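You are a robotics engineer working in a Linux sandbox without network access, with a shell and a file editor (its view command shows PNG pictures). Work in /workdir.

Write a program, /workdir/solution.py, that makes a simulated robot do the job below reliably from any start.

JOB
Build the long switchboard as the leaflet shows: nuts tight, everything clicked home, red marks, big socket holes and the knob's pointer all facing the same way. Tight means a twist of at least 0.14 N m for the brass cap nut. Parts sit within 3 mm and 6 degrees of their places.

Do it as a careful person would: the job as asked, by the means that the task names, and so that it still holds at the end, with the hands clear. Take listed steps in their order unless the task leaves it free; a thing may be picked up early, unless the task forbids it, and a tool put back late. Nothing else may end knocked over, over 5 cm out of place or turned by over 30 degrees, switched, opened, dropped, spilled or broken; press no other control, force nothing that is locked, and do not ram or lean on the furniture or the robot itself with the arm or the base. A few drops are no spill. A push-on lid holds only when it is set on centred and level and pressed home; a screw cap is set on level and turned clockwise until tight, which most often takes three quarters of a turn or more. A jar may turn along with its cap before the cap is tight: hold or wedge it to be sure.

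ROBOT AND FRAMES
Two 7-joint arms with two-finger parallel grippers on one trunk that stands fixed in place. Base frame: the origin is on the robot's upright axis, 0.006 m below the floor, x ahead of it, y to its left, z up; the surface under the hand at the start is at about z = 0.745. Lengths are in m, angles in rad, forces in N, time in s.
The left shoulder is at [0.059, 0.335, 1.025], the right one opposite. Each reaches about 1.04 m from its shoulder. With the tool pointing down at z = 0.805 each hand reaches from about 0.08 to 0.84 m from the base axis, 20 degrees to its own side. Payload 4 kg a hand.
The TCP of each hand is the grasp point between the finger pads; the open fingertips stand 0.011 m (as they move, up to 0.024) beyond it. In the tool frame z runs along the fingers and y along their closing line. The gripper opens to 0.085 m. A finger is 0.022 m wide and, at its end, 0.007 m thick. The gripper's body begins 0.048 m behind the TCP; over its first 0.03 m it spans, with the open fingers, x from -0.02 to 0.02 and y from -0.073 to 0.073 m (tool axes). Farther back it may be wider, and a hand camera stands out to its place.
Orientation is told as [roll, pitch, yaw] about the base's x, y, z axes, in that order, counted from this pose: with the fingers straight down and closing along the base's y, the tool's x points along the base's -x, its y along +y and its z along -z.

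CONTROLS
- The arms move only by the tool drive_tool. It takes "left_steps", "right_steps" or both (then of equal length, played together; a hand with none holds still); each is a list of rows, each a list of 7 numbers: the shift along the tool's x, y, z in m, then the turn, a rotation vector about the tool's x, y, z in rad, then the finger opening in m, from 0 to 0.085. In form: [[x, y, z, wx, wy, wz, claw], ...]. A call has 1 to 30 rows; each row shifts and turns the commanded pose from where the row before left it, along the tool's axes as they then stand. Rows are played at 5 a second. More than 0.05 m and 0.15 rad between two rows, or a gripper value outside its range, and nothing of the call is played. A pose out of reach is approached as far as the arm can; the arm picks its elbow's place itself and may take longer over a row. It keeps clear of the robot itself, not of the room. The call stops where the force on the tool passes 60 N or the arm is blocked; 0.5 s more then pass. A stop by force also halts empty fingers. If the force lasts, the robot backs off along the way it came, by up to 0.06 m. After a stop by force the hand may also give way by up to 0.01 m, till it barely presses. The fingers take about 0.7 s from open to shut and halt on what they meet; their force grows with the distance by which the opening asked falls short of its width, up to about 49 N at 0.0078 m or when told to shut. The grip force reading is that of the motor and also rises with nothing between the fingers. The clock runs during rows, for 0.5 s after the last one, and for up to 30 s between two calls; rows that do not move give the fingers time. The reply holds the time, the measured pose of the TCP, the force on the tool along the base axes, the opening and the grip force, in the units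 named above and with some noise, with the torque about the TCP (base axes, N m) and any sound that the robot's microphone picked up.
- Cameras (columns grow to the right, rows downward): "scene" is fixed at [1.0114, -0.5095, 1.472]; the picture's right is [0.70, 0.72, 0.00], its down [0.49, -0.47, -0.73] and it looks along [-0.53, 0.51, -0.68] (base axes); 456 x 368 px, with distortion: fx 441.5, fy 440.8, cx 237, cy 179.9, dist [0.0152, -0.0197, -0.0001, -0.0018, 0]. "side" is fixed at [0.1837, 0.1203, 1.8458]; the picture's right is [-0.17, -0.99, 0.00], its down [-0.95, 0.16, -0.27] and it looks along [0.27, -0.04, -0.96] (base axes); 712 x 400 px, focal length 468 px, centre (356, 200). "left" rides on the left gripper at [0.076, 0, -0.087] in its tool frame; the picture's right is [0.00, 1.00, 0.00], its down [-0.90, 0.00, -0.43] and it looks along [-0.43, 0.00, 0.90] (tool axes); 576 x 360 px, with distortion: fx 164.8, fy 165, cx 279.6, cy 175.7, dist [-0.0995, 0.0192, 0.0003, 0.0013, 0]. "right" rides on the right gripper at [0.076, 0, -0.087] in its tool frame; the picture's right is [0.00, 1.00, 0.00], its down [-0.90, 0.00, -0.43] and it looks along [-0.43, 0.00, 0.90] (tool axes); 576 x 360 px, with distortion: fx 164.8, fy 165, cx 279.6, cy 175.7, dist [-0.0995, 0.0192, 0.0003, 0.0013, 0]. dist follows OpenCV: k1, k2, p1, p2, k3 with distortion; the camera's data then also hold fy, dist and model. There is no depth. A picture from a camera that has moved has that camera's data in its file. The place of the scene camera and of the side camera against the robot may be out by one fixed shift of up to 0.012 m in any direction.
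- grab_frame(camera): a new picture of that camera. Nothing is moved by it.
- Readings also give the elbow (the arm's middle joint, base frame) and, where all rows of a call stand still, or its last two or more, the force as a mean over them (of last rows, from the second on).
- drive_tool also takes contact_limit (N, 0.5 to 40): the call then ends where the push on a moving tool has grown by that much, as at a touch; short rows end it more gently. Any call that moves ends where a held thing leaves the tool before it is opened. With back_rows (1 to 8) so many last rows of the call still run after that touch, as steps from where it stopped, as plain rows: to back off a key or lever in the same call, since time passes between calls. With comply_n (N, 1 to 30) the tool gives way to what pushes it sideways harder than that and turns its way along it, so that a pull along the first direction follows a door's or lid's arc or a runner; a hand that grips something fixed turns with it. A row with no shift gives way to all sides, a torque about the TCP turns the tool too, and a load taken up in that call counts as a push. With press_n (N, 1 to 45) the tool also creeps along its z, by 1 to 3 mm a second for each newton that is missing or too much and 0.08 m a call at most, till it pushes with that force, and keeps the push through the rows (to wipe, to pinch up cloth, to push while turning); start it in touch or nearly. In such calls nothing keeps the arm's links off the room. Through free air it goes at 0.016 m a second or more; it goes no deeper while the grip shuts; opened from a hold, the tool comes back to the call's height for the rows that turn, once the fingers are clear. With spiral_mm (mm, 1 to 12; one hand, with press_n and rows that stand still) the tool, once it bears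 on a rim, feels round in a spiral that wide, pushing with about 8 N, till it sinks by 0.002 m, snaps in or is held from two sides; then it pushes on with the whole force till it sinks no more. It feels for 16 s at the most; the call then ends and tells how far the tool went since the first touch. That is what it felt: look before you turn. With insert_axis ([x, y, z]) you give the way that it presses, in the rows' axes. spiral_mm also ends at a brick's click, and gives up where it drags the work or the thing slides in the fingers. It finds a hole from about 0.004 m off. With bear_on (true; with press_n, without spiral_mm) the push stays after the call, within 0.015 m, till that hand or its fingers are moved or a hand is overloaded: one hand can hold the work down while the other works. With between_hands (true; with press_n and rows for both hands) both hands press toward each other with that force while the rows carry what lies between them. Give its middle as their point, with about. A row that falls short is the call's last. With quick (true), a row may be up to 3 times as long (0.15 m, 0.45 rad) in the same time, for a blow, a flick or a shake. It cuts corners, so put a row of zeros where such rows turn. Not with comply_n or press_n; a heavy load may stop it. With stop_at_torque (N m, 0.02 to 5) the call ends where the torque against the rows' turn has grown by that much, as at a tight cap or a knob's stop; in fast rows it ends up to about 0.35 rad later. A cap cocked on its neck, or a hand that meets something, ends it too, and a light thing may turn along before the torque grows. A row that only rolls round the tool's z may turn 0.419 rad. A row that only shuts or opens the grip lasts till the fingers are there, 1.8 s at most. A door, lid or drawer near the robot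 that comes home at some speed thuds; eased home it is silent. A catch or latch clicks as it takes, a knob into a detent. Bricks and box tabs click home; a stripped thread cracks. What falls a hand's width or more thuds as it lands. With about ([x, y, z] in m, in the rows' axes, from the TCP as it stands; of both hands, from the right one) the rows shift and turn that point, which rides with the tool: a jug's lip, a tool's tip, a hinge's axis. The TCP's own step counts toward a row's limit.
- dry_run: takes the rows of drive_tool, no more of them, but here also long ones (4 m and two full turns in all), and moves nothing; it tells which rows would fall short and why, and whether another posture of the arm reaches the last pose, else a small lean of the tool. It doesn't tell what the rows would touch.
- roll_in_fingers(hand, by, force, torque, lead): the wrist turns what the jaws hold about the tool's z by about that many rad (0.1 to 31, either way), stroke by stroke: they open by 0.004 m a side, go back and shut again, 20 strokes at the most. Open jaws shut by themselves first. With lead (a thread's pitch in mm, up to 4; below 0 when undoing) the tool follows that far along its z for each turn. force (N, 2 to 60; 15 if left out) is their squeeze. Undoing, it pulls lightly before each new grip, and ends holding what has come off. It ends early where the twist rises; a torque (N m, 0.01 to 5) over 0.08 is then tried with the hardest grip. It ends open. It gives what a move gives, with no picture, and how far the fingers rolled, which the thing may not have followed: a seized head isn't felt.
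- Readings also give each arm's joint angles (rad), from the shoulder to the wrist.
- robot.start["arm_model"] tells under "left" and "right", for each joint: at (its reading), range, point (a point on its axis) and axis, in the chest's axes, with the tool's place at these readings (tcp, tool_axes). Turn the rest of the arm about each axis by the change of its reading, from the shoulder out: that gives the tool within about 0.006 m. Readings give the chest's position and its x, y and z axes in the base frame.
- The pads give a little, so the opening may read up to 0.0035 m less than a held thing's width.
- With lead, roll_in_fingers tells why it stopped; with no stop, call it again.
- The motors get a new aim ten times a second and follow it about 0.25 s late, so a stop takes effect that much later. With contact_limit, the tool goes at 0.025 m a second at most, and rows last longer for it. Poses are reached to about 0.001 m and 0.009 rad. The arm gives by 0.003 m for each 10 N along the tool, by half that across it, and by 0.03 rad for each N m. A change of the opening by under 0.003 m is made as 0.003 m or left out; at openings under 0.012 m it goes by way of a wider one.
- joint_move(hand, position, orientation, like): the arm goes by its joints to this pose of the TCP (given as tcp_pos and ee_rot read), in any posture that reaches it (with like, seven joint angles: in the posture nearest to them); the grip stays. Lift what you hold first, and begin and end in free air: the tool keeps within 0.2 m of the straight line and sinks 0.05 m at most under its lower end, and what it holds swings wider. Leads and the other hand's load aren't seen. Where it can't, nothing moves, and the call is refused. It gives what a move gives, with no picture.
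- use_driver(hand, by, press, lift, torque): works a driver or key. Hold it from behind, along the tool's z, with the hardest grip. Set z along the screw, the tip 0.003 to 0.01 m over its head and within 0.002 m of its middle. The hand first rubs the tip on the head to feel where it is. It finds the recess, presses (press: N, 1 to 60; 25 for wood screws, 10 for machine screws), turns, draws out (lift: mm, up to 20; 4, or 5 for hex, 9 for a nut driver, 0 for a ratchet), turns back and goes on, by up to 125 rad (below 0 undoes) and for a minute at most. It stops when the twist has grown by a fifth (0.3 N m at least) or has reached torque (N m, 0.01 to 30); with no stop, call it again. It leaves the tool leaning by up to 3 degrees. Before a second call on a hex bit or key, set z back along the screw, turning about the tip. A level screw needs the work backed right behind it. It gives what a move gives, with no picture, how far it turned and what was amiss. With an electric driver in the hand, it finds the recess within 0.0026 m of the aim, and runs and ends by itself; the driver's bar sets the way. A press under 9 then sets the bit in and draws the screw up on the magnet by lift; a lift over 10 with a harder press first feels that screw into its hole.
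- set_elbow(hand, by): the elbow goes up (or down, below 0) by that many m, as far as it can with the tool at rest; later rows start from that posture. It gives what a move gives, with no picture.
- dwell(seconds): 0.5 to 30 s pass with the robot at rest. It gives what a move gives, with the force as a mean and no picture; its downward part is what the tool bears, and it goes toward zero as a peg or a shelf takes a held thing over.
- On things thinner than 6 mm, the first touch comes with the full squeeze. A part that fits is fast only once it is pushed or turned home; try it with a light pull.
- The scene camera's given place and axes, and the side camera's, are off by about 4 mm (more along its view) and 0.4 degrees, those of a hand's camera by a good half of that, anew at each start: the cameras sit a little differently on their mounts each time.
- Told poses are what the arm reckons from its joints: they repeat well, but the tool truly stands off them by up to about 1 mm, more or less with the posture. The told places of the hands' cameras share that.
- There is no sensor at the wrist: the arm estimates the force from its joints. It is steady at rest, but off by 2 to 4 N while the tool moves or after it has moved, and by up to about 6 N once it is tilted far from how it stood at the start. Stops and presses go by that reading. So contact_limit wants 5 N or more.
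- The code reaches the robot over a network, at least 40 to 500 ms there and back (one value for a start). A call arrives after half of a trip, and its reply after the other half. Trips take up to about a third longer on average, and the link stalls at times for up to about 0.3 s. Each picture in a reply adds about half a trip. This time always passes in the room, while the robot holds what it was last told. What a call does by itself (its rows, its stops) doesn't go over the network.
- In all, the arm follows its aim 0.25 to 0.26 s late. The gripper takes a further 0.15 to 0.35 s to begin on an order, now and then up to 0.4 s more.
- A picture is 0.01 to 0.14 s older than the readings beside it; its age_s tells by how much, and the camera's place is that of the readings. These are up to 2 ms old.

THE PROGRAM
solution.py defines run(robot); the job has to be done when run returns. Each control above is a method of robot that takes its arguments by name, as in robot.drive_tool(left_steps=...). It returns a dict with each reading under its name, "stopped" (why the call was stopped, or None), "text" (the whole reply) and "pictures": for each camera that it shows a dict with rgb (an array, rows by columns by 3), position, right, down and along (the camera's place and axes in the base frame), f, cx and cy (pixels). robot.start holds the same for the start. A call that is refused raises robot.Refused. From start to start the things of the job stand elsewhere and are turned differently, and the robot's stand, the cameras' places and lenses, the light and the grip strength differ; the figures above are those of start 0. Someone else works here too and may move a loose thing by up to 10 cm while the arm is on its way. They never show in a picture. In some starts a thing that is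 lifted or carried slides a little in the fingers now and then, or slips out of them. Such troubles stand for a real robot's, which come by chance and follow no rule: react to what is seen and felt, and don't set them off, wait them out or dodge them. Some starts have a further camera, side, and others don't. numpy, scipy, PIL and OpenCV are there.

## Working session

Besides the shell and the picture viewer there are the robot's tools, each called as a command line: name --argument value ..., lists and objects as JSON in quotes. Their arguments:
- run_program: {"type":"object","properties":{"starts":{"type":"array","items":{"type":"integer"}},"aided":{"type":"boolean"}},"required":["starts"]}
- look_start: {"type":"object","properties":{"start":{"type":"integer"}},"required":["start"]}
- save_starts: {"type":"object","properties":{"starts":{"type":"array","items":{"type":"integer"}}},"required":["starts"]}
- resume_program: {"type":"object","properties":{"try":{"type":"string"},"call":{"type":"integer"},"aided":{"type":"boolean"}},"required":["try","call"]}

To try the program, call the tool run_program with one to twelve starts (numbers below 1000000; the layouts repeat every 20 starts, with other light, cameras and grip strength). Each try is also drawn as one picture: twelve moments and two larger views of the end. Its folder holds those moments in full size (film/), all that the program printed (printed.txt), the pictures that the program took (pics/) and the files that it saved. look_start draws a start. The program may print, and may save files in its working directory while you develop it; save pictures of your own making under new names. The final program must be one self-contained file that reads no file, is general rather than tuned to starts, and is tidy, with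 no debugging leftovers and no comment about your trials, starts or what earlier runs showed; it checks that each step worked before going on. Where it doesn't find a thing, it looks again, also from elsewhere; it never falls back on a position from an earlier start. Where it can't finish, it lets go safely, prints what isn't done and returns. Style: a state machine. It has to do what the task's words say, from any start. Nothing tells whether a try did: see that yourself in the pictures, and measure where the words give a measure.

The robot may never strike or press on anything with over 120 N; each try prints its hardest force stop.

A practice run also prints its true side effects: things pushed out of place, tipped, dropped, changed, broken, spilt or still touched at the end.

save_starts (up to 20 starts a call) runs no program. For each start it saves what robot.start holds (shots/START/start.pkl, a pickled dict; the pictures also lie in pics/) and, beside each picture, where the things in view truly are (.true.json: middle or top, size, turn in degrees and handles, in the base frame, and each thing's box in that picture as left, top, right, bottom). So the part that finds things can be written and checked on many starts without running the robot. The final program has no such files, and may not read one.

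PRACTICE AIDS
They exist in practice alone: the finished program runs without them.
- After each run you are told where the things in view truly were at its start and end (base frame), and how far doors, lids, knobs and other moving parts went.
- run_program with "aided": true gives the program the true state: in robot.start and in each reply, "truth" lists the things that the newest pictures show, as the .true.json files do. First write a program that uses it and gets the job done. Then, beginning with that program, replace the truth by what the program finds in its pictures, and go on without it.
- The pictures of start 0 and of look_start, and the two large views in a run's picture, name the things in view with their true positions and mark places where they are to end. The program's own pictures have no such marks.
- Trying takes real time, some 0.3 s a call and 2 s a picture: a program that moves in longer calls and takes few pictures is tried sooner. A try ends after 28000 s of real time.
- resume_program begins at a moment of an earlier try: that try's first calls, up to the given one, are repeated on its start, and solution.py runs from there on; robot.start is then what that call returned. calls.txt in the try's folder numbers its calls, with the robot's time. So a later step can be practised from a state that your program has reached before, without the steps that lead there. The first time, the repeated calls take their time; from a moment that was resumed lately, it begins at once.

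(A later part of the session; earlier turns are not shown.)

```bash
cd /workdir && cat src/40_bench.py dev/harness.py dev/mk.sh
```

```text
# ---------------------------------------------------------------------------
# The bench: maps of all that stands fast, in the frame of the box's rim and in mm before scaling
# ---------------------------------------------------------------------------

TABLE, BOARD, TIMBER, PLATE, OTHER = range(5)
TABLE_TOP, BOARD_TOP = -57.5, -45.5
PLATE_ON_BATTENS, BATTEN_X = np.array([0, -110, -28]), 118
MAP_LOW, MAP_HIGH = np.array([-660, -340]), np.array([660, 330])
FIXTURES = (
    [((-423, 423), (-188, 64), BOARD_TOP, BOARD), ((-175.5, 175.5), (-37, 37), 0, TIMBER)]
    + [((-407, -201), (y - 2.5, y + 2.5), -28, TIMBER) for y in (21.3, -21.7, -83.5, -126)]
    + [((201, 413), (y - 2.5, y + 2.5), -28, TIMBER) for y in (21.3, -21.7)]
    + [((x - 2.5, x + 2.5), (-97, -66), -30, TIMBER) for x in (217.5, 234)]
    + [((x - 5, x + 5), (-140, -80), -31, TIMBER) for x in (-BATTEN_X, BATTEN_X)]
    + [((152 * a, 186 * a), (13 * b, 47 * b), -33, TIMBER) for a in (-1, 1) for b in (-1, 1)]
    + [((x - 3, x + 3), (-3, 3), 13.5, TIMBER) for x in (-STUD_X, STUD_X)])
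LEAFLET_HEIGHT, LEAFLET_SLOPE = 285, 1.8


def map_grid(pitch, height=0.0):
    xs, ys = np.meshgrid(*(np.arange(a, b, pitch, dtype=np.float32) for a, b in zip(MAP_LOW, MAP_HIGH)))
    return np.dstack([xs, ys, np.zeros_like(xs) + height])


def cells_under(points):
    """Rows and columns of these points in a map with cells of 1 mm."""
    cells = np.clip(np.rint(points[..., :2] - MAP_LOW).astype(np.int32), 0, MAP_HIGH - MAP_LOW - 1)
    return cells[..., 1], cells[..., 0]


class Bench:
    """Where the kit is, how large it is, and how high and of what everything around it is."""

    def __init__(self, box, scale):
        self.box, self.scale = box, scale
        self.height = np.full((MAP_HIGH - MAP_LOW)[::-1], TABLE_TOP, np.float32)
        self.surface = np.full(self.height.shape, TABLE, np.uint8)
        for fixture in FIXTURES:
            self.add(*fixture)

    def world(self, points):
        return self.box(np.asarray(points) * (MM * self.scale))

    def local(self, points):
        return self.box.inverse(points) / (MM * self.scale)

    def pose(self, x, y, z):
        return Pose(self.world([x, y, z]), self.box.R)

    def add(self, xs, ys, top, surface):
        low, high = np.rint(np.sort([xs, ys]).T - MAP_LOW).astype(int)
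        area = np.s_[low[1]:high[1] + 1, low[0]:high[0] + 1]
        self.surface[area][self.height[area] < top] = surface
        self.height[area] = np.maximum(self.height[area], top)

    def mount_plate(self):
        for x, size, surface in [(x, CUTOUT_SIZE[kind], TIMBER) for kind, x in SLOTS] + [(0, PLATE_SIZE, PLATE)]:
            self.add(*(np.outer(size, [-0.5, 0.5]) + [[x], [0]]), PLATE_THICKNESS, surface)

    def balance(self, views):
        """Let each camera know how the grey kit board looks to it."""
        spots = map_grid(6, BOARD_TOP)[self.surface[::6, ::6] == BOARD]
        spots = self.world(spots[np.abs(spots[:, 0]) > 0.6 * PLATE_SIZE[0]])
        for camera in {view.camera for view in views}:
            seen = [sample(view.rgb, pixels[view.shows(pixels)][:, None])[:, 0] for view in views
                    if view.camera is camera for pixels in [view.project(spots)] if view.shows(pixels).any()]
            camera.grey = np.median(np.vstack(seen), 0).astype(np.float32)

    def warmth(self, views, grid):
        """How warm in tone the views show a grid of points, or NaN where none shows them."""
        points, total, weights = self.world(grid), 0, 0
        for view in views:
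            pixels = view.project(points)
            weight = sample(view.clear, pixels) * unit(view.eye.p - points)[..., 2] ** 4
            total = total + weight * sum(view.camera.tones(sample(view.rgb, pixels))[1:])
            weights = weights + weight
        return total / np.where(weights > 0.02, weights, np.nan)

    def chart_surroundings(self, views):
        """Add the table's front edge and the leaflet, both found where the warm tone of the wood ends."""
        grid = map_grid(4, TABLE_TOP)
        warmth = self.warmth(views, grid)
        usual = np.nanmedian(warmth[self.surface[::4, ::4] == TABLE])
        bare = np.nan_to_num(ramp(warmth / usual, 0.9, 0.3))
        self.surface[:4 * np.argmax(bare.mean(1) < 0.2)] = OTHER

        def front_edge(degrees):
            turned = grid @ spin(Z, degrees).T
            band = cv2.blur(sample(bare, (turned[..., :2] - MAP_LOW) / 4), (107, 3))
            step = ndimage.correlate1d(band, [-0.3, -0.3, 0, 0.5, 0.5], axis=0)
            step *= (np.abs(turned[..., :2] - [0, 180]) < [350, 100]).all(2)
            return step.max(), degrees, turned.reshape(-1, 3)[step.argmax()]

        _, degrees, middle = max(map(front_edge, range(-30, 31)))
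        leaflet = Pose(middle, spin(Z, degrees))
        across, behind = np.meshgrid(np.arange(-300, 300, 2), np.arange(12, 28, 3))
        paper = np.nan_to_num(ramp(self.warmth(views, leaflet(np.dstack([across, behind, behind * LEAFLET_SLOPE])))
                                   / usual, 0.9, 0.3)).mean(0)
        run = np.cumsum(paper - np.median(paper) / 2)
        left, right = across[0, [run.argmin(), run.argmax()]]
        across, behind, _ = np.moveaxis(leaflet.inverse(map_grid(1)), 2, 0)
        flare = np.clip(behind / 3, 0, 20)
        under = (across > left - flare) & (across < right + flare) & (behind > 0)
        self.height[under] = TABLE_TOP + np.minimum(3 + behind[under] * LEAFLET_SLOPE, LEAFLET_HEIGHT)
        self.surface[under] = OTHER

    def hides(self, eye, rays, point):
        """Which rays from an eye end on something that stands in front of a point."""
        eye, point, rays = self.local(eye), self.local(point), rays @ self.box.R
        hidden = np.zeros(rays.shape[:-1], bool)
        for level in np.arange(point[2] + 4, 14, 3):
            way = (level - eye[2]) / np.minimum(rays[..., 2], -0.02)
            hidden |= (self.height[cells_under(eye + rays * way[..., None])] >= level) & (way < np.linalg.norm(point - eye) - 8)
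        return hidden

    def unrest(self, points):
        """By how many mm each set of points floats above the bench or reaches into it."""
        points = self.local(points)
        heights = [self.height[cells_under(points + 2 * way)] for way in (X + Y, X - Y, Y - X, -X - Y)]
        return np.maximum((points[..., 2] - np.max(heights, 0)).min(-1), (np.min(heights, 0) - points[..., 2]).max(-1))

    def backdrop(self, view):
        """The kind of surface that each pixel would show if no loose part lay about."""
        eye, rays = self.local(view.eye.p), view.camera.ray_grid @ (self.box.R.T @ view.eye.R).T
        slope = (rays[..., :2] / np.minimum(rays[..., 2:], -0.02)).astype(np.float32)
        kinds = np.zeros(slope.shape[:2], np.uint8)
        for level in np.r_[np.arange(TABLE_TOP, 10, 4), np.arange(12, eye[2] - 10, 12)]:
            cells = slope * np.float32(level - eye[2]) + np.float32(eye[:2] - MAP_LOW)
            met = cv2.remap(self.height, cells, None, cv2.INTER_NEAREST, borderValue=TABLE_TOP) >= level
            kinds[met] = cv2.remap(self.surface, cells, None, cv2.INTER_NEAREST, borderValue=OTHER)[met]
        return cv2.resize(kinds, view.camera.shape[::-1], interpolation=cv2.INTER_NEAREST)

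    def evidence(self, view):
        """For each paint and each pixel, from 0 (surely not that paint) over 100 (no telling) to 200."""
        if view.evidence is None:
            light, yellow, red = view.camera.tones(view.rgb)
            behind = self.backdrop(view)
            board, timber, other = (cv2.dilate((behind == kind).astype(np.uint8), np.ones((7, 7))) > 0
                                    for kind in (BOARD, TIMBER, OTHER))
            grey = ramp(np.abs(yellow), 0.3, 0.16) * ramp(np.abs(red), 0.25, 0.13)
            plain = (grey * (behind == BOARD) * view.clear * ramp(np.abs(light + 0.1), 0.5, 0.35))[::4, ::4]
            level = cv2.GaussianBlur(plain * light[::4, ::4], (0, 0), 5) / (cv2.GaussianBlur(plain, (0, 0), 5) + 0.01)
            light = light - cv2.resize(level, light.shape[::-1])
            table = yellow[(behind == TABLE) & (view.clear > 0)]
            wood = np.where(timber, 0.7, np.where(behind == TABLE, np.median(table) if table.size > 500 else 0.5, 0.3))
            bright = ramp(light, 0.12, 0.35)
            white = np.where(board | other, bright, ramp(light, -0.3, 0.05)) * grey * 2 - 1
            slant = np.where(board | other, (1 + bright) / 2, 1) * ramp(light, -1.3, -0.7) * grey * 2 - 1
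            steep = slant - ramp(light, 0.3, 0.55) * grey
            dark = ramp(light, -0.15, -0.5) * (1 + ramp(np.abs(yellow), 0.45, 0.25)) - 1
            glare = np.maximum(ramp(light, 0.5, 0.8), ramp(view.rgb[..., 0] / np.float32(view.rgb[..., 0].max()), 0.8, 0.92))
            golden = yellow - wood + 0.2 * glare * (behind == BOARD)
            brass = np.maximum(ramp(golden, 0.05, 0.25) + ramp(golden, -0.1, 0.1), glare) - 1
            paints = np.stack([white, slant, steep, dark, brass, ramp(red - 0.4 * np.abs(yellow), 0.1, 0.3) * 2 - 1])
            paints[:, other] = np.minimum(paints[:, other], 0)
            paints[BRASS:, timber] = np.minimum(paints[BRASS:, timber], 0)
            view.evidence = (100.5 + 100 * paints).astype(np.uint8)
        return view.evidence




# ======================= dev harness =======================
import pickle as _pk, time as _tm, os as _os, traceback as _tb, json as _js, zlib as _zl
np.set_printoptions(precision=1,suppress=True,linewidth=250)
def log(*a): print(*a,file=open('log.txt','a'))
def six(P): return np.r_[P.p*1e3,np.degrees(turn_vector(P.R))]
def _ev(**k): _pk.dump(k,open('events.pkl','ab'))
def _pp(P): return None if P is None else (P.p,P.R)
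def _part(p): return (p.kind,_pp(p.pose),p.score)
_NAMES={'clip-in socket':'socket','clip-in switch':'switch','brass cap nut':'nut','fan speed module':'fan','fuse carrier':'carrier','fuse holder':'holder','pilot lamp module':'lamp','fan speed knob':'knob','long cover plate':'plate'}
import sys as _sy, random as _rn
_CFG=_js.load(open('/workdir/dev/cfg.json')); _drops=[]
def _fault(s,kw):
    f=_sy._getframe(); names=[]
    while f: names.append(f.f_code.co_name); f=f.f_back
    if 'carry' not in names: return False
    b=s.b; key=b.arm.name+'_steps'; rows=kw[key]
    if len(rows)<4 or _drops.count(b.job)>=1 or _rn.random()>=_CFG['drop'].get(b.job.kind,_CFG['drop'].get('any',0)): return False
    _drops.append(b.job); k=_rn.randrange(1,len(rows)); u=_rn.random(); kw[key]=rows[:k-1]+[[x*u for x in rows[k-1][:6]]+[0.0]]+[[0.0]*6+[min(b.arm.width+0.008,.085)]]*4+[[0.0]*7]*2
    return True
class _Spy:
    def __init__(s,robot): s.r=robot; s.n=0; s.start=robot.start; s.Refused=robot.Refused; s.truth=None; s.t=0; s.b=None; s.z=None
    def __getattr__(s,name):
        def f(**kw):
            s.n+=1
            drop=name=='drive_tool' and _fault(s,kw)
            try:
                r=getattr(s.r,name)(**kw)
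                if drop: r['stopped']='the held thing left the tool (injected)'
            except s.Refused as e: log('   REFUSED',name,e); raise
            if name=='grab_frame': s.truth=r.get('truth'); s.pic=r['pictures'][kw['camera']]; return r
            if name=='dry_run':
                if 'fall short' in r['text']: log('   dry',r['text'][:260])
                return r
            s.t=r.get('time_s',s.t)
            for h in HANDS:
                rows=kw.get(h+'_steps')
                if rows or kw.get('hand')==h:
                    if s.z: s.h.append('%s%.1f'%('s'*('spiral_mm' in kw),(r[h+'_tcp_pos'][2]-s.z)*1e3))
                    o={k:v for k,v in kw.items() if 'steps' not in k and v and k not in('hand','insert_axis')}
                    print(s.n,s.t,name[:5],h[0],len(rows or []),o or '',np.array(r[h+'_tcp_pos'])*1e3,np.degrees(r[h+'_ee_rot']),'w',r[h+'_grip_width'],'F',r[h+'_ft_force'],'q',r[h+'_joint angles'],'room %.2f'%s.b.rig.arms[HANDS.index(h)].room(np.array(r[h+'_elbow'])),r.get('heard') or '',(r['stopped'] or '')[:150],file=open('calls.log','a'))
            if r.get('heard'): log('   heard',r['heard'],kw.get('press_n'))
            if name=='roll_in_fingers': log('   roll %.0f'%r.get('fingers rolled',0),(r['stopped'] or '')[:170])
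            return r
        return f
_look=Arm.look
def _look2(a):
    v=_look(a); s=a.rig.robot; s.tool=v.tool
    _ev(e='view',n=s.n,hand=a.name,pic={k:x for k,x in s.pic.items() if k!='rgb'},opening=v.opening,mount=_pp(a.camera.mount),truth=s.truth); return v
Arm.look=_look2
_touch=touch
def touch(*a,**k):
    h=_touch(*a,**k); log('   touch %.1f'%(h*1e3)); return h
_si=slide_in
def slide_in(a,tool,*r):
    log('   hold',_vs(Part(_S.b.plan.part.shape,_S.tool@_S.b.hold))); _S.z=tool.p[2]; _S.h=[]
    try: _si(a,tool,*r)
    finally: log('   in',*_S.h); _S.z=None
def _vs(part):
    T=[t for t in _S.truth or [] if t['name'] in _NAMES]
    if not T: return ''
    c=part.shape.corners; c=part.pose((c.min(0)+c.max(0))/2); t=min(T,key=lambda t:np.linalg.norm(t['centre']-c))
    yaw=np.degrees(wrapped(np.arctan2(part.pose.R[1,0],part.pose.R[0,0])-np.radians(t['yaw'])))
    return '<%s%s yaw%.0f tilt%d>'%('' if _NAMES[t['name']]==part.kind else 'IS '+t['name'],(c-t['centre'])*1e3,yaw,t['tilt'])
def _desc(pl,b):
    g=pl.grasp; h=[h for h in pl.part.shape.handles if h.width==g.width][0]; o=g.tool.R.T@(g.tool.p-h.centre)*1e3+[0,0,fingertip(g.width)*1e3]
    return '%s t%.0f sc%.0f %s %s c%.0f w%.0f gap%.0f off%.0f d%.0f th%.0f lean %.0f/%.0f%s'%(b.local(pl.part.centre).round(),pl.part.pose.tilt,pl.part.score,pl.arm.name[0],'FIT' if pl.fits else 'set',pl.cost,g.width*1e3,(g.opening-g.width)*500,o[0],o[2],180-g.tool.tilt,180-pl.pick.tilt,180-pl.place.tilt,'' if pl.fits else ' -> %s t%.0f'%(b.local(pl.goal.p)[:2].round(),pl.goal.tilt))
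def _snap(b,state):
    d=dict(e='state',state=state.name,n=_S.n,t=_S.t,plate=_pp(b.plate),scale=b.scale,mounts=[_pp(a.camera.mount) for a in b.rig.arms],greys=[a.camera.grey for a in b.rig.arms],
           openings=[a.opening for a in b.rig.arms],jobs=[vars(j).copy() for j in b.jobs],hold=_pp(b.hold),surveys=b.surveys)
    if b.stock: d.update(box=_pp(b.bench.box),finds=[[_part(p) for p in f.values()] for f in b.stock.finds],fitted=[_part(p) for p in b.stock.fitted])
    if b.plan: g=b.plan.grasp; d['plan']=(b.rig.arms.index(b.arm),_part(b.plan.part),(_pp(g.tool),g.width,g.opening,g.cost),_pp(b.plan.goal),b.plan.fits,b.plan.cost)
    if b.surveys and not _os.path.exists('maps.npz'): np.savez_compressed('maps.npz',h=b.bench.height,s=b.bench.surface,c=b.stock.cables)
    _ev(**d)
def events(run):
    out=[]
    with open(f'/workdir/runs/{run}/events.pkl','rb') as f:
        while f.peek(1): out.append(_pk.load(f))
    return out
def restore(b,run,d):
    b.plate=Pose(*d['plate']); b.scale=d['scale']; b.jobs=[Job(**{k:v for k,v in j.items() if k in Job.__dataclass_fields__}) for j in d['jobs']]; b.surveys=d['surveys']; b.hold=d['hold'] and Pose(*d['hold'])
    for a,m,g,o in zip(b.rig.arms,d['mounts'],d['greys'],d['openings']): a.camera.mount=Pose(*m); a.camera.grey=g; a.opening=o
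    if 'box' not in d: return
    b.bench=Bench(Pose(*d['box']),b.scale); b.rig.table=b.bench.box; b.stock=st=Stock(b.bench,[j.kind for j in leaflet()[1:]])
    if b.surveys: m=np.load(f'/workdir/runs/{run}/maps.npz'); b.bench.height,b.bench.surface,st.cables=m['h'],m['s'],m['c']
    if not b.jobs or b.job.kind!='plate': b.bench.mount_plate()
    mk=lambda p: Part(st.shapes[p[0]],Pose(*p[1]),p[2])
    st.finds=[{p[0]:mk(p) for p in f} for f in d['finds']]; st.fitted=[mk(p) for p in d['fitted']]
    if 'plan' in d:
        i,p,g,goal,fits,c=d['plan']; part=([q for f in st.finds for q in f.values() if q.kind==p[0] and np.allclose(q.pose.p,p[1][0])]+[mk(p)])[0]
        b.plan=Plan(b.rig.arms[i],part,Grasp(Pose(*g[0]),*g[1:]),Pose(*goal),bool(fits),c)
def run(robot):
    global _S
    _S=_Spy(robot); state=State.FIND_KIT; sn=int(_os.getcwd().split('start')[-1])
    try:
        if robot.start['time_s']>0:
            src=_js.load(open('/workdir/dev/resume.json'))[str(sn)]
            _S.start=_pk.load(open(f'/workdir/runs/{src}/start.pkl','rb')); b=Builder(_S); b.rig.call('dwell',seconds=0.5)
            d=min([e for e in events(src) if e['e']=='state'],key=lambda e:abs(e['t']-robot.start['time_s'])); restore(b,src,d); state=State[d['state']]
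            b.job.setbacks=0
            for a in b.rig.arms: a.aim=a.pose
        else: b=Builder(_S)
        _rn.seed(sn); b.jobs=[j for j in b.jobs if j.kind not in _CFG.get('skip',[])]; _S.b=b; _pk.dump(_S.start,open('start.pkl','wb'))
        while state is not State.DONE and not _os.path.exists('/tmp/stop_all') and not _os.path.exists('stop') and not (b.jobs and b.job.kind==_CFG.get('until')):
            _snap(b,state); was=state; job=b.jobs and b.job; n=_S.n; f=getattr(b,state.name.lower())
            def wrap():
                try: return f()
                except Setback as e: log('  !!',was.name,'@%d'%n,str(e)[:200]); raise
            setattr(b,was.name.lower(),wrap); state=b.step(state); delattr(b,was.name.lower())
            if was is State.LOCATE: log('@%d %.0fs'%(n,_S.t),job,*((_desc(b.plan,b.bench),_vs(b.plan.part)) if state is State.PICK else ['!! not found']))
            elif was in(State.SURVEY,State.CALIBRATE,State.FINISH): log('@%d %.0fs'%(n,_S.t),was.name,'k%.3f'%b.scale,'missing',b.stock and b.stock.missing,'cpu %.0f'%_tm.process_time(),'MB',__import__('resource').getrusage(0).ru_maxrss>>10,[str(j) for j in b.failed] or '')
        _snap(b,state)
    except Exception: log(_tb.format_exc())
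cat /workdir/src/*.py /workdir/dev/harness.py > /workdir/solution.py; rm -f /tmp/stop_all; python -m pyflakes /workdir/solution.py 2>/dev/null | head; python -c "import ast;ast.parse(open('/workdir/solution.py').read())"
```

```bash
cd /workdir && cat src/35_shapes.py src/50_stock.py; cat dev/off.py dev/ed.py dev/tr.sh dev/sl.sh dev/cl.sh
```

```text
# ---------------------------------------------------------------------------
# The loose parts: origin in the middle of the top face, y toward the mark; sizes in mm before scaling
# ---------------------------------------------------------------------------

# The paints; the light comes from above, so a white face looks dimmer where it slants or is steep
WHITE, SLANT, STEEP, DARK, BRASS, RED, SPOT, TINT, HOLE = range(9)


def spread_directions(count):
    """Unit vectors spread evenly over the sphere."""
    height = 1 - (2 * np.arange(count) + 1) / count
    angle = np.arange(count) * np.pi * (3 - np.sqrt(5))
    return np.column_stack([*(np.sqrt(1 - height ** 2) * [np.cos(angle), np.sin(angle)]), height])


def midpoints(length, pitch):
    """Evenly spaced fractions of a length, at most a pitch apart."""
    count = int(length / pitch) + 1
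    return (np.arange(count) + 0.5) / count


class Prism:
    """A convex solid of one paint: a polygon drawn out from a top to a bottom height."""

    def __init__(self, polygon, top, bottom, paint):
        self.polygon, self.top, self.bottom, self.paint = polygon, top, bottom, paint
        self.sides = np.roll(polygon, -1, 0) - polygon
        self.normals = np.vstack([unit(np.cross(self.sides, Z)), Z, -Z])
        self.offsets = np.r_[np.sum(self.normals[:-2] * polygon, 1), top, -bottom]
        self.corners = np.vstack([polygon + Z * top, polygon + Z * bottom])

    def skin(self, pitch):
        """Rows of point, normal, paint and area."""
        low, size = self.polygon.min(0), np.ptp(self.polygon, axis=0)
        grid = low + size * np.array([(a, b, 0) for a in midpoints(size[0], pitch) for b in midpoints(size[1], pitch)])
        lid = grid[(grid @ self.normals[:-2].T < self.offsets[:-2]).all(1)]
        faces = [(lid + Z * z, normal, size[0] * size[1] / len(grid)) for z, normal in ((self.top, Z), (self.bottom, -Z))]
        height = self.top - self.bottom
        for start, side, normal in zip(self.polygon, self.sides, self.normals):
            length = np.linalg.norm(side)
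            points = [start + side * a + Z * (self.bottom + height * b)
                      for a in midpoints(length, pitch) for b in midpoints(height, pitch)]
            faces.append((points, normal, length * height / len(points)))
        return np.array([[*p, *normal, self.paint, area] for points, normal, area in faces for p in points])

    def edges(self, pitch):
        """Rows of point, the normals of the two faces that meet there, and length."""
        lines, walls = [], self.normals[:-2]
        for start, side, wall, before in zip(self.polygon, self.sides, walls, np.roll(walls, 1, 0)):
            lines.append((start + Z * self.top, side, Z, wall))
            if self.top - self.bottom > 0.5:
                lines.append((start + Z * self.bottom, side, -Z, wall))
                lines.append((start + Z * self.bottom, Z * (self.top - self.bottom), before, wall))
        return np.array([[*(start + way * t), *a, *b, np.linalg.norm(way) / len(fractions)]
                         for start, way, a, b in lines
                         for fractions in [midpoints(np.linalg.norm(way), pitch)] for t in fractions])

    def hides(self, points, direction):
        """Which rays from these points along one direction run through the solid."""
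        rate = self.normals @ direction + 1e-9
        crossing = (self.offsets[:, None] - self.normals @ points.T) / rate[:, None]
        return np.maximum(crossing[rate < 0].max(0), 0) + 0.05 < crossing[rate > 0].min(0)


def block(width, length, top, bottom, paint=WHITE, at=(0, 0)):
    square = np.array([[-1, -1, 0], [1, -1, 0], [1, 1, 0], [-1, 1, 0]]) / 2
    return Prism(square * [width, length, 0] + [*at, 0], top, bottom, paint)


def disc(diameter, top, bottom, paint=WHITE, at=(0, 0)):
    return Prism(ring(20 if diameter > 10 else 8) * diameter / 2 + [*at, 0], top, bottom, paint)


def module(width, *rest):
    return [block(width, 55, 0, -FLANGE), *rest]


FLANGE = 4.3
SOLIDS = dict(
    plate=[block(*PLATE_SIZE, 0, -PLATE_THICKNESS)],
    switch=module(21.9, block(11.3, 33.7, -FLANGE, -14.5), block(13, 26, 1.8, 0), block(10, 2, -14.5, -20.8),
                  *(block(6, 6, -14.5, -20.8, BRASS, (0, y)) for y in (-9.5, 9.5))),
    lamp=module(21.9, block(14.2, 21, -FLANGE, -20.8), block(13, 21, 2.8, 0, RED)),
    holder=module(21.9, block(15.6, 31.6, -FLANGE, -20.8), block(10, 25.5, 0.2, 0, SPOT)),
    socket=module(44.2, block(31, 34, -FLANGE, -14.5), block(26, 28, -14.5, -20.8)),
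    fan=module(44.2, block(35.7, 29, -FLANGE, -20.8, DARK), disc(5.8, 12.6, 0)),
    knob=[disc(26, 0, -15.7)],
    nut=[disc(18.8, -1.7, -12.3, BRASS), disc(13, 0, -13.7, BRASS)],
    carrier=[block(13.7, 31.4, 0, -13, DARK), block(9.3, 25, -13, -27.6),
             *(block(9.7, 4.5, -16.5, -25, BRASS, (0, y)) for y in (-8.7, 8.7))])

# Small dark spots and red tints that tell the sides apart: (paint, x, y, z, facing up or down, weight)
MARKS = dict(
    switch=[(TINT, x, 10, 2.8, 1, 40) for x in (-3, 0, 3)] + [(SPOT, 0, y, -20.8, -1, 60) for y in (-9.5, 9.5)],
    holder=[(SPOT, 0, y, 0.2, 1, 50) for y in (-3, 0, 3)],
    socket=[(HOLE, x, y, 0, 1, 90) for x, y in ((0, 11.5), (-9, -1.7), (9, -1.7), (-8.2, -10.5), (8.2, -10.5))],
    fan=[(SPOT, x, y, 0, 1, 30) for x, y in ((0, 17), (15, 8), (15, -8.5), (0, -16), (-15, -8.5),
                                             (-5, -22), (0, -22), (5, -22))],
    knob=[(TINT, 0, y, 0, 1, 70) for y in (4, 7, 10)] + [(HOLE, 0, 0, -15.7, -1, 150)],
    nut=[(HOLE, 0, 0, -13.7, -1, 80)])

# The tilts at which each part can rest on level ground
RESTS = dict(switch=(0, 70, 180), lamp=(0, 76, 180), holder=(0, 79, 180), socket=(0, 65, 180), fan=(0, 74),
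             knob=(0, 90, 180), nut=(0, 90, 180), carrier=(0, 90, 180))
ROUND = ("knob", "nut")
SYMMETRY = dict(nut=30, lamp=180, holder=180, carrier=180)

SIGHT_LINES = spread_directions(500).astype(np.float32)


class Samples:
    """Points on a shape's faces and edges, with the weight that each has along each line of sight."""

    def __init__(self, solids, marks, pitch, centre, size):
        def exposed(rows):
            return np.array([~np.any([solid.hides(rows[:, :3], line) for solid in solids], 0) for line in SIGHT_LINES])

        skin = np.vstack([solid.skin(pitch) for solid in solids])
        skin[(skin[:, 6] == WHITE) & (skin[:, 5] < -0.5), 6] = SLANT
        skin = np.vstack([skin] + [[x, y, z, 0, 0, 2 * up, paint, weight] for paint, x, y, z, up, weight in marks])
        weights = exposed(skin) * (SIGHT_LINES @ skin[:, 3:6].T > 0) * skin[:, 7]
        skin, self.areas = skin[weights.any(0)], np.float32(weights[:, weights.any(0)])
        self.points, self.normals = np.float32((skin[:, :3] - centre) * size).T, np.float32(skin[:, 3:6]).T
        self.paints, self.dither = np.float32(skin[:, 6]), np.float32(np.arange(len(skin)) * 0.618 % 1)

        edges = np.vstack([solid.edges(1.3 * pitch) for solid in solids])
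        first, second = edges[:, 3:6], edges[:, 6:9]
        faces_in_view = (SIGHT_LINES @ first.T > 0).astype(int) + (SIGHT_LINES @ second.T > 0)
        sharp = np.sum(first * second, 1) < 0.5
        weights = exposed(edges) * ((faces_in_view == 1) + 0.5 * (faces_in_view == 2) * sharp) * edges[:, 9]
        edges, self.lengths = edges[weights.any(0)], np.float32(weights[:, weights.any(0)])
        self.edge_points = np.float32((edges[:, :3] - centre) * size).T
        self.tangents = np.float32(unit(np.cross(edges[:, 3:6], edges[:, 6:9]))).T

    def looks(self, ups):
        """The paint that each point shows for each of these upward directions."""
        dimming = np.clip(2.1 - 1.75 * ups @ self.normals + self.dither / 2, WHITE, STEEP)
        return np.maximum(self.paints, np.floor(dimming))


class Shape:
    """A kind of part at the kit's scale."""

    def __init__(self, kind, scale):
        self.kind, self.solids, self.size = kind, SOLIDS[kind], scale * MM
        skin = np.vstack([solid.skin(1.5) for solid in self.solids])
        self.cloud = skin[:, :3] * self.size
        self.centre = np.average(self.cloud, 0, skin[:, 7])
        self.corners = np.vstack([solid.corners for solid in self.solids]) * self.size

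    @cached_property
    def coarse(self):
        return Samples(self.solids, [], 7, self.centre / self.size, self.size)

    @cached_property
    def fine(self):
        return Samples(self.solids, MARKS.get(self.kind, []), 3, self.centre / self.size, self.size)

    @cached_property
    def handles(self):
        """Every pair of opposite faces that the fingers can span; the first solid's ends serve for fitting."""
        any_side = self.kind in (*ROUND, "carrier")
        handles = [Handle(self, [solid], normal, index == 0 and (any_side or normal[0] == 0))
                   for index, solid in enumerate(self.solids[:1 if self.kind in ROUND else 2])
                   for normal in solid.normals[:len(solid.polygon) // 2]]
        handles.append(Handle(self, self.solids, Z, False))
        return [handle for handle in handles if handle.width < WIDE_OPEN]


# ---------------------------------------------------------------------------
# Keeping stock of the parts
# ---------------------------------------------------------------------------

LEAST_SCORE = dict(switch=280, lamp=280, holder=280, socket=600, fan=600, knob=220, nut=160, carrier=250)
CABLE_THICKNESS = 14
KIT_REACH = 480


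def round_window(size):
    return cv2.getStructuringElement(cv2.MORPH_ELLIPSE, (size, size))


class Stock:
    """What is known of the parts: a find is a patch on the bench, with its best reading as each kind."""

    def __init__(self, bench, wanted):
        self.bench, self.wanted = bench, wanted
        self.shapes = {kind: Shape(kind, bench.scale) for kind in SOLIDS}
        self.finds, self.fitted = [], []
        self.cables = np.zeros(bench.height[::2, ::2].shape, np.uint8)

    @property
    def loose(self):
        """The readings of the finds that agree best with what the kit still holds."""
        wanted = list(self.wanted)
        for part in self.fitted:
            wanted.remove(part.kind)
        merit = np.array([[max(find[kind].score - LEAST_SCORE[kind], 0) if kind in find else 0 for kind in wanted]
                          for find in self.finds]).reshape(len(self.finds), len(wanted))
        return [self.finds[i][wanted[j]] for i, j in zip(*linear_sum_assignment(merit, True)) if merit[i, j] > 0]

    @property
    def missing(self):
        return len(self.wanted) - len(self.fitted) - len(self.loose)

    def expect(self, part):
        self.finds.append({part.kind: part})

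    def forget(self, part):
        self.finds = [find for find in self.finds if part not in find.values()]

    def footprint(self, part, cell):
        return hull((self.bench.local(part.corners)[:, :2] - MAP_LOW) / cell)

    def patches(self, views):
        """Maps in cells of 2 mm: where the views agree on something pale, brassy or either, and what they cover."""
        ground = ndimage.grey_opening(self.bench.height[::2, ::2], 9)
        looks = [np.dstack([paints[some].max(0) for some in ([SLANT, RED], [BRASS], [WHITE, BRASS])])
                 for paints in map(self.bench.evidence, views)]
        agreed = False
        for height in (9, 20):
            grid = self.bench.world(map_grid(2, ground + height)).astype(np.float32)
            total, weights = 0, 2.0
            for view, look in zip(views, looks):
                pixels, way = view.project(grid), np.float32(view.eye.p) - grid
                weight = way[..., 2] ** 2 / np.sum(way ** 2, -1) ** 2 * sample(view.clear, pixels)
                total, weights = total + weight[..., None] * sample(look, pixels), weights + weight
            agreed |= cv2.GaussianBlur(total / weights[..., None], (0, 0), 1) > 130
        return *np.moveaxis(agreed, 2, 0), weights > 12, self.bench.world(map_grid(2, ground + 12))

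    def update(self, views, near=None, radius=0.14):
        """Read every patch that no known part explains, and forget the parts that are not where they were."""
        pale, brassy, either, covered, points = self.patches(views)
        labels, _ = ndimage.label(cv2.dilate(np.uint8(brassy), round_window(3)))
        for label, box in enumerate(ndimage.find_objects(labels), 1):
            if near is None and max(labels[box].shape) > 35:
                self.cables[labels == label] = 1
        covered &= (self.bench.surface[::2, ::2] != OTHER) & (np.abs(map_grid(2)[..., :2] - [0, -50]) < [580, 270]).all(2)
        if near is not None:
            covered &= np.linalg.norm((points - near)[..., :2], axis=-1) < radius
        patches = cv2.morphologyEx(np.uint8(pale | either & (self.cables == 0)), cv2.MORPH_OPEN, round_window(5))
        for part in self.loose:
            under = cv2.fillConvexPoly(0 * patches, self.footprint(part, 2), 1) > 0
            if covered[under].all() and patches[under].mean() < 0.25:
                self.forget(part)
        known = self.loose
        self.finds = [find for find in self.finds if any(part in known for part in find.values())]
        known += self.fitted
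        if near is not None:
            known += self.read(views, near, known)
        patches *= covered
        for _ in range(30):
            for part in known:
                patches &= 1 - cv2.dilate(cv2.fillConvexPoly(0 * patches, self.footprint(part, 2), 1), round_window(9))
            density = cv2.GaussianBlur(np.float32(patches), (0, 0), 5) * patches
            if density.max() < 0.17:
                break
            peak = np.unravel_index(density.argmax(), density.shape)
            labels, point = ndimage.label(patches)[0], points[peak]
            for _ in range(3):
                patch = (labels == labels[peak]) & (np.linalg.norm((points - point)[..., :2], axis=-1) < 0.032)
                point = points[patch].mean(0)
            patches[patch & (np.linalg.norm(points - points[peak], axis=-1) < 0.02)] = 0
            known += self.read(views, point, known)

    def read(self, views, point, known):
        """Note the credible readings of what lies at a point; gives a list with the best one, if any."""
        others = [part for part in known if np.linalg.norm(part.centre - point) < 0.09]
        views = best_views(self.bench, views, point, 4)
        if len(views) < 2:
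            return []
        crops = [Crop(self.bench, view, point, others) for view in views]
        matchers = [Matcher(self.bench, crops, shape) for kind, shape in self.shapes.items() if kind in RESTS]
        rough = [matcher.rough(point) for matcher in matchers]
        parts = [matcher.exact(p, R) for matcher, (p, R, score) in zip(matchers, rough)
                 if score > 0.35 * max(own[2] for own in rough)]
        for part in parts:
            part.score -= 2 * max(abs(self.bench.local(point)[0]) - KIT_REACH, 0)
            if part.kind == "knob":
                part.pose = along_pointer(views, part)
        find = {part.kind: part for part in parts if part.score > LEAST_SCORE[part.kind]}
        self.finds.append(find)
        return sorted(find.values(), key=lambda part: part.score)[-1:]

    def obstacles(self, without=None):
        """The bench's height map with the cables and the parts on it."""
        height = self.bench.height + CABLE_THICKNESS * np.kron(self.cables, np.ones((2, 2), np.uint8))
        for part in self.loose + self.fitted:
            if part is not without:
                points = self.bench.local(part.pose(part.shape.cloud))
                np.maximum.at(height, cells_under(points), points[:, 2])
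        return height


"""Offline access to a run: B(run, call) -> Builder at the last state change at or before that call; V(run,b,call) -> View."""
import os,sys,pickle,time
os.environ['OPENBLAS_NUM_THREADS']='1'
import glob
open('/tmp/solh_%d.py'%os.getpid(),'w').write(''.join(open(f).read() for f in sorted(glob.glob('/workdir/src/*.py'))+['/workdir/dev/harness.py']))
sys.dont_write_bytecode=True; sys.path[:0]=['/tmp','/workdir/dev']
S=__import__('solh_%d'%os.getpid()); os.remove(S.__file__)
globals().update({k:v for k,v in vars(S).items() if not k.startswith('__')})
from show import sheet,up
from functools import lru_cache
events=lru_cache(4)(events); desc=S._desc
def B(run,n):
    class R0: start=pickle.load(open(f'/workdir/runs/{run}/start.pkl','rb'))
    b=Builder(R0); restore(b,run,[e for e in events(run) if e['e']=='state' and e['n']<=n][-1]); return b
def V(run,b,n0,count=1):
    out=[]
    E=[e for e in events(run) if e['e']=='view']; F=sorted(glob.glob(f"/workdir/runs/{run}/pics/*.png"),key=lambda f:int(os.path.basename(f).split('_')[0]))[-len(E):]
    for e,f in [(e,f) for e,f in zip(E,F) if e['n']>n0][:count]:
        v=View(b.rig.arms[HANDS.index(e['hand'])].camera,dict(e['pic'],rgb=cv2.imread(f)[...,::-1]),e['opening']); v.truth=e['truth']; v.n=e['n']; out.append(v)
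    return out
def draw(crop,part,z=2,cut=24,text=''):
    im=up(np.clip(crop.rgb*1.25,0,255).astype(np.uint8),z).copy()
    if part is not None:
        sm=part.shape.fine; p=np.float32(crop.eye.inverse(part.centre))[None]; R=np.float32(crop.eye.R.T@part.pose.R)[None]
        line=np.argmax(SIGHT_LINES@(-R[0].T@unit(p[0]))); u,v=crop.pixels(p,R,sm.edge_points)
        for a,b,w in zip(u[0],v[0],sm.lengths[line]):
            if w>0: im[min(int((b+.5)*z),len(im)-1),min(int((a+.5)*z),len(im)-1)]=(0,255,0)
        u,v=crop.pixels(p,R,np.float32(np.array([[0,0,0],[0,.012,0]])-part.shape.centre).T)
        cv2.circle(im,(int((u[0,1]+.5)*z),int((v[0,1]+.5)*z)),1,(0,120,255),-1)
    im=im[cut*z:-cut*z,cut*z:-cut*z].copy()
    for i,t in enumerate(text.split('|')): cv2.putText(im,t,(2,11+12*i),0,0.38,(255,255,0),1)
    return im
def picks(b,part):
    te=b.terrain(part)
    for h in part.shape.handles:
        for a in b.rig.arms:
            o=[(180-T.tilt,180-g[0].tool.tilt,float(a.strain(T)),min(x.cost+te.crowding(part.pose@x.tool,x) for x in g)) for R,_ in h.approaches(0) for g in [h.grasps(R)] for T in [part.pose@g[0].tool] if T.tilt>124]
            o=sorted(x for x in o if np.isfinite(x).all())
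            if o: print(' w%.0f'%(h.width*1e3),a.name[0],' '.join('%.0f/%.0f:%.0f+%.0f'%x for x in sorted(o,key=lambda x:x[2]+x[3])[:5]))
def rep(f,*pairs):
    f=__import__('glob').glob(f'/workdir/src/{f}*')[0] if '/' not in f else '/workdir/'+f
    s=open(f).read()
    for a,b in zip(pairs[::2],pairs[1::2]):
        if isinstance(a,tuple):
            assert s.count(a[0])==1,(f,a[0],s.count(a[0])); i=s.index(a[0]); j=len(s) if a[1] is None else s.index(a[1],i+1); s=s[:i]+b+s[j:]
        else:
            assert s.count(a)==1,(f,a,s.count(a)); s=s.replace(a,b)
    open(f,'w').write(s)
# troubles of a run: sh dev/tr.sh 020 [width]
for d in /workdir/runs/$1_start*; do r=$(basename $d); echo "== $r picks $(grep -c ' FIT \| set c' $d/log.txt) snaps $(grep -o 'snap .*' $d/log.txt | sort | uniq -c | tr -s ' \n' ' ' | sed 's/ snap /x/g')"; sh /workdir/dev/sl.sh $r | grep '!!\|IS \|Trace\|thud\|dry\|missing [1-9] ' | sed 's/|hold <[^>]*>//; s/|touch [-0-9.]*//g; s/|roll [0-9]* *//g; s/the fingers //g; s/the arm was //g; s/ (upper arm on something outside)//g; s/|snap [0-9]*//' | cut -c1-${2:-230}; done
# short log: one line per pick
sed -e 's/  */ /g; s/\[ /[/g; s/ \]/]/g; s/the twist at the wrist rose to the torque asked for/TIGHT/; s/ mm / /; s/ at / /; s/\. / /g; s/\.\]/]/g; s/ gap5//; s/ off-\?0//; s/ th0//; s/ lean 0\/0//; s/ tilt0//g; s/ yaw-\?0>/>/g; s/feel short/fs/; s/heard //; s/ t0//g; s/stopped in row [0-9]* ([a-z]* hand): //; s/it sank and bears again.*/sank/; s/; the commanded pose is now the measured one//; s/ \[\]//; s/\[(.fingers rolled., \([0-9]*\)[^]]*\]/\1/; s/ after <[^>]*>//; s/ before//; s/driv/spiral/' /workdir/runs/$1/log.txt | tr '\n' '|' | sed 's/|@/\n@/g; s/| /|/g'; echo
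awk -v a=$2 -v b=$3 '$1>=a && $1<=b' /workdir/runs/$1/calls.log | sed -e "s/  */ /g; s/\[ /[/g; s/ \]/]/g; s/\. / /g; s/\.\]/]/g; s/ drive//; s/{'quick': True}/Q/; s/{'contact_limit': \([0-9]*\).0}/C\1/; s/stopped in row [0-9]* ([a-z]* hand): //; s/the force on the tool changed.*/TOUCH/; s/it sank and.*/sank/; ${4:-s/ q \[[^]]*\]//}"
```

```bash
cd /workdir && cat src/10_camera.py | sed -n 1,102p; grep -n "on_level" src/*.py; sed -n 60,121p src/15_edges.py
```

```text
# ---------------------------------------------------------------------------
# Cameras
# ---------------------------------------------------------------------------

def told_camera_pose(picture):
    u, _, vt = np.linalg.svd(np.column_stack([picture[k] for k in ("right", "down", "along")]))
    return Pose(picture["position"], u @ vt)


def sample(image, pixels):
    """Bilinear look-up of an image at pixels of shape (a, b, 2)."""
    return cv2.remap(image, np.ascontiguousarray(pixels, np.float32), None, cv2.INTER_LINEAR,
                     borderMode=cv2.BORDER_REPLICATE)


def hull(pixels):
    return cv2.convexHull(np.rint(pixels).astype(np.int32))


class Camera:
    """A hand camera: its lens, where it is said to sit on the tool, and where it is found to sit."""

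    def __init__(self, picture, tool):
        self.focal = np.array([picture["f"], picture.get("fy", picture["f"])], np.float32)
        self.centre = np.array([picture["cx"], picture["cy"]], np.float32) - 0.5
        self.dist = [float(k) for k in picture.get("dist", np.zeros(5))]
        self.shape = picture["rgb"].shape[:2]
        self.told_mount = tool.inverse @ told_camera_pose(picture)
        self.mount = self.told_mount
        self.grey = np.full(3, 100, np.float32)

    def pixels(self, points):
        """Pixels of points that are given in the camera's own frame."""
        k1, k2, p1, p2, k3 = self.dist
        depth = np.maximum(points[..., 2], 0.01)
        x, y = np.clip(points[..., 0] / depth, -4, 4), np.clip(points[..., 1] / depth, -4, 4)
        r2 = x * x + y * y
        common = 1 + r2 * (k1 + r2 * (k2 + r2 * k3)) + 2 * p1 * y + 2 * p2 * x
        return np.stack([(x * common + p2 * r2) * self.focal[0] + self.centre[0],
                         (y * common + p1 * r2) * self.focal[1] + self.centre[1]], -1)

    def tones(self, rgb):
        """Lightness, yellowness and redness of each pixel, as logarithms against the grey kit board."""
        red, green, blue = np.moveaxis(np.log((rgb + np.float32(8)) / (self.grey + 8)), -1, 0)
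        return green, (red + green) / 2 - blue - 0.04, red - green

    def rays(self, pixels):
        """Unit rays through pixels, in the camera's own frame."""
        seen = ((np.asarray(pixels, float) - self.centre) / self.focal).reshape(-1, 1, 2)
        flat = cv2.undistortPointsIter(seen, np.eye(3), np.array(self.dist), None, None,
                                       (cv2.TERM_CRITERIA_COUNT, 20, 0))[:, 0]
        return unit(np.column_stack([flat, np.ones(len(flat))]))

    @cached_property
    def ray_grid(self):
        """The rays through every second pixel."""
        pixels = np.dstack(np.meshgrid(*(np.arange(0.5, n, 2) for n in self.shape[::-1])))
        return self.rays(pixels).reshape(*pixels.shape[:2], 3)


class View:
    """One picture of a hand camera, with the tool's pose and opening when it was taken."""

    def __init__(self, camera, picture, opening):
        self.camera = camera
        self.rgb = np.ascontiguousarray(picture["rgb"])
        self.tool = told_camera_pose(picture) @ camera.told_mount.inverse
        self.opening = opening
        self.evidence = None

    @property
    def eye(self):
        return self.tool @ self.camera.mount

    def project(self, points):
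        return self.camera.pixels(self.eye.inverse(points))

    def on_level(self, pixels, height):
        """Where the rays through pixels meet the level plane at this height."""
        eye = self.eye
        rays = self.camera.rays(pixels) @ eye.R.T
        return eye.p + rays * ((height - eye.p[2]) / np.minimum(rays[:, 2:], -0.02))

    def unmasked(self, margin):
        """1 where the picture shows the room and not the hand itself."""
        mask = np.zeros(self.camera.shape, np.uint8)
        mask[2:-2, 2:-2] = 1
        for piece in hand_pieces(self.opening):
            piece = ((piece[:, None] + piece) / 2).reshape(-1, 3)
            corners = self.camera.pixels(self.camera.mount.inverse(piece))
            cv2.fillConvexPoly(mask, hull(corners), 0)
        return cv2.erode(mask, np.ones((2 * margin + 1,) * 2, np.uint8))

    @cached_property
    def clear(self):
        return self.unmasked(6)

    def shows(self, pixels):
        """Which of these pixels (n, 2) lie in the picture and off the hand."""
        return sample(self.clear, np.reshape(pixels, (-1, 1, 2)))[:, 0] > 0


src/10_camera.py:78:    def on_level(self, pixels, height):
src/30_board.py:33:        points = view.on_level(patch[:, 0], height)[:, :2].astype(np.float32)
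    contrast: float = 6.0

    def match(self, unknowns, reach):
        """Model points, the pixels where their edge is found, the edge normals, and how many were sought."""
        pose, outline, camera = self.place(unknowns), self.outline, self.view.camera
        points, outward, facing = pose(outline.points), outline.outward @ pose.R.T, outline.facing @ pose.R.T
        pixels = camera.pixels(points)
        along = unit(camera.pixels(points + np.cross(facing, outward) * 1e-4) - pixels)
        normal = along[:, ::-1] * [1, -1]
        normal *= np.sign(np.sum(normal * (camera.pixels(points + outward * 1e-4) - pixels), 1))[:, None]
        wall = np.sum(normal * (camera.pixels(points - facing * outline.wall[:, None]) - pixels), 1)
        blurred_with_wall = (wall > 0.5) & (wall < 2.5) & (reach < 3)
        keep = (self.view.shows(pixels) & (np.sum(unit(points) * facing, 1) < -0.35)
                & (unit(points)[:, 2] > 0.55) & ~blurred_with_wall)
        pixels, normal = pixels[keep], normal[keep]
        if not keep.any():
            return outline.points[keep], pixels, normal, 0
        steps = np.arange(-reach - 1, reach + 1.01, 0.5)
        profile = sample(self.view.rgb, pixels[:, None] + normal[:, None] * steps[:, None]) @ self.colour
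        fall = (profile[:, :-3] - profile[:, 3:]) / 1.5
        middle = (steps[:-3] + steps[3:]) / 2
        best = np.argmax(fall[:, 1:-1] / (1 + 0.5 * (middle[1:-1] / reach) ** 2), 1) + 1
        before, peak, after = (fall[np.arange(len(best)), best + i] for i in (-1, 0, 1))
        offset = middle[best] + 0.25 * (after - before) / np.maximum(2 * peak - before - after, 1e-6)
        found = (peak > self.contrast) & (peak >= before) & (peak >= after)
        return (outline.points[keep][found], (pixels + normal * offset[:, None])[found], normal[found],
                int(keep.sum()))


@dataclass
class Fit:
    unknowns: np.ndarray
    matched: int
    share: float
    error: float


def fit_outlines(sights, spread, reaches=(4, 4, 2, 1.5, 1.5)):
    """Robust least squares of the edge distances; spread is the prior deviation of each unknown."""
    spread = np.array(spread, float)
    scaled = np.zeros(len(spread))
    for reach in reaches:
        matches = [sight.match(scaled * spread, reach) for sight in sights]

        def distances(values):
            return np.concatenate([
                np.sum((sight.view.camera.pixels(sight.place(values * spread)(points)) - found) * normal, 1)
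                for sight, (points, found, normal, _) in zip(sights, matches)])

        miss = distances(scaled)
        slope = np.column_stack([(distances(scaled + 0.01 * e) - miss) / 0.01 for e in np.eye(len(spread))])
        step = np.zeros(len(spread))
        for width in reach * np.array([1, 0.5, 0.3, 0.2]):
            weighted = slope.T / (1 + ((miss + slope @ step) / width) ** 2) / 0.5 ** 2
            step = -np.linalg.solve(weighted @ slope + np.eye(len(spread)), weighted @ miss + scaled)
        scaled += step
    miss = np.abs(miss + slope @ step)
    close = miss[miss < 0.6]
    return Fit(scaled * spread, len(close), len(close) / max(1, sum(m[3] for m in matches)),
               float(np.sqrt(np.mean(close ** 2))) if len(close) else np.inf)
```

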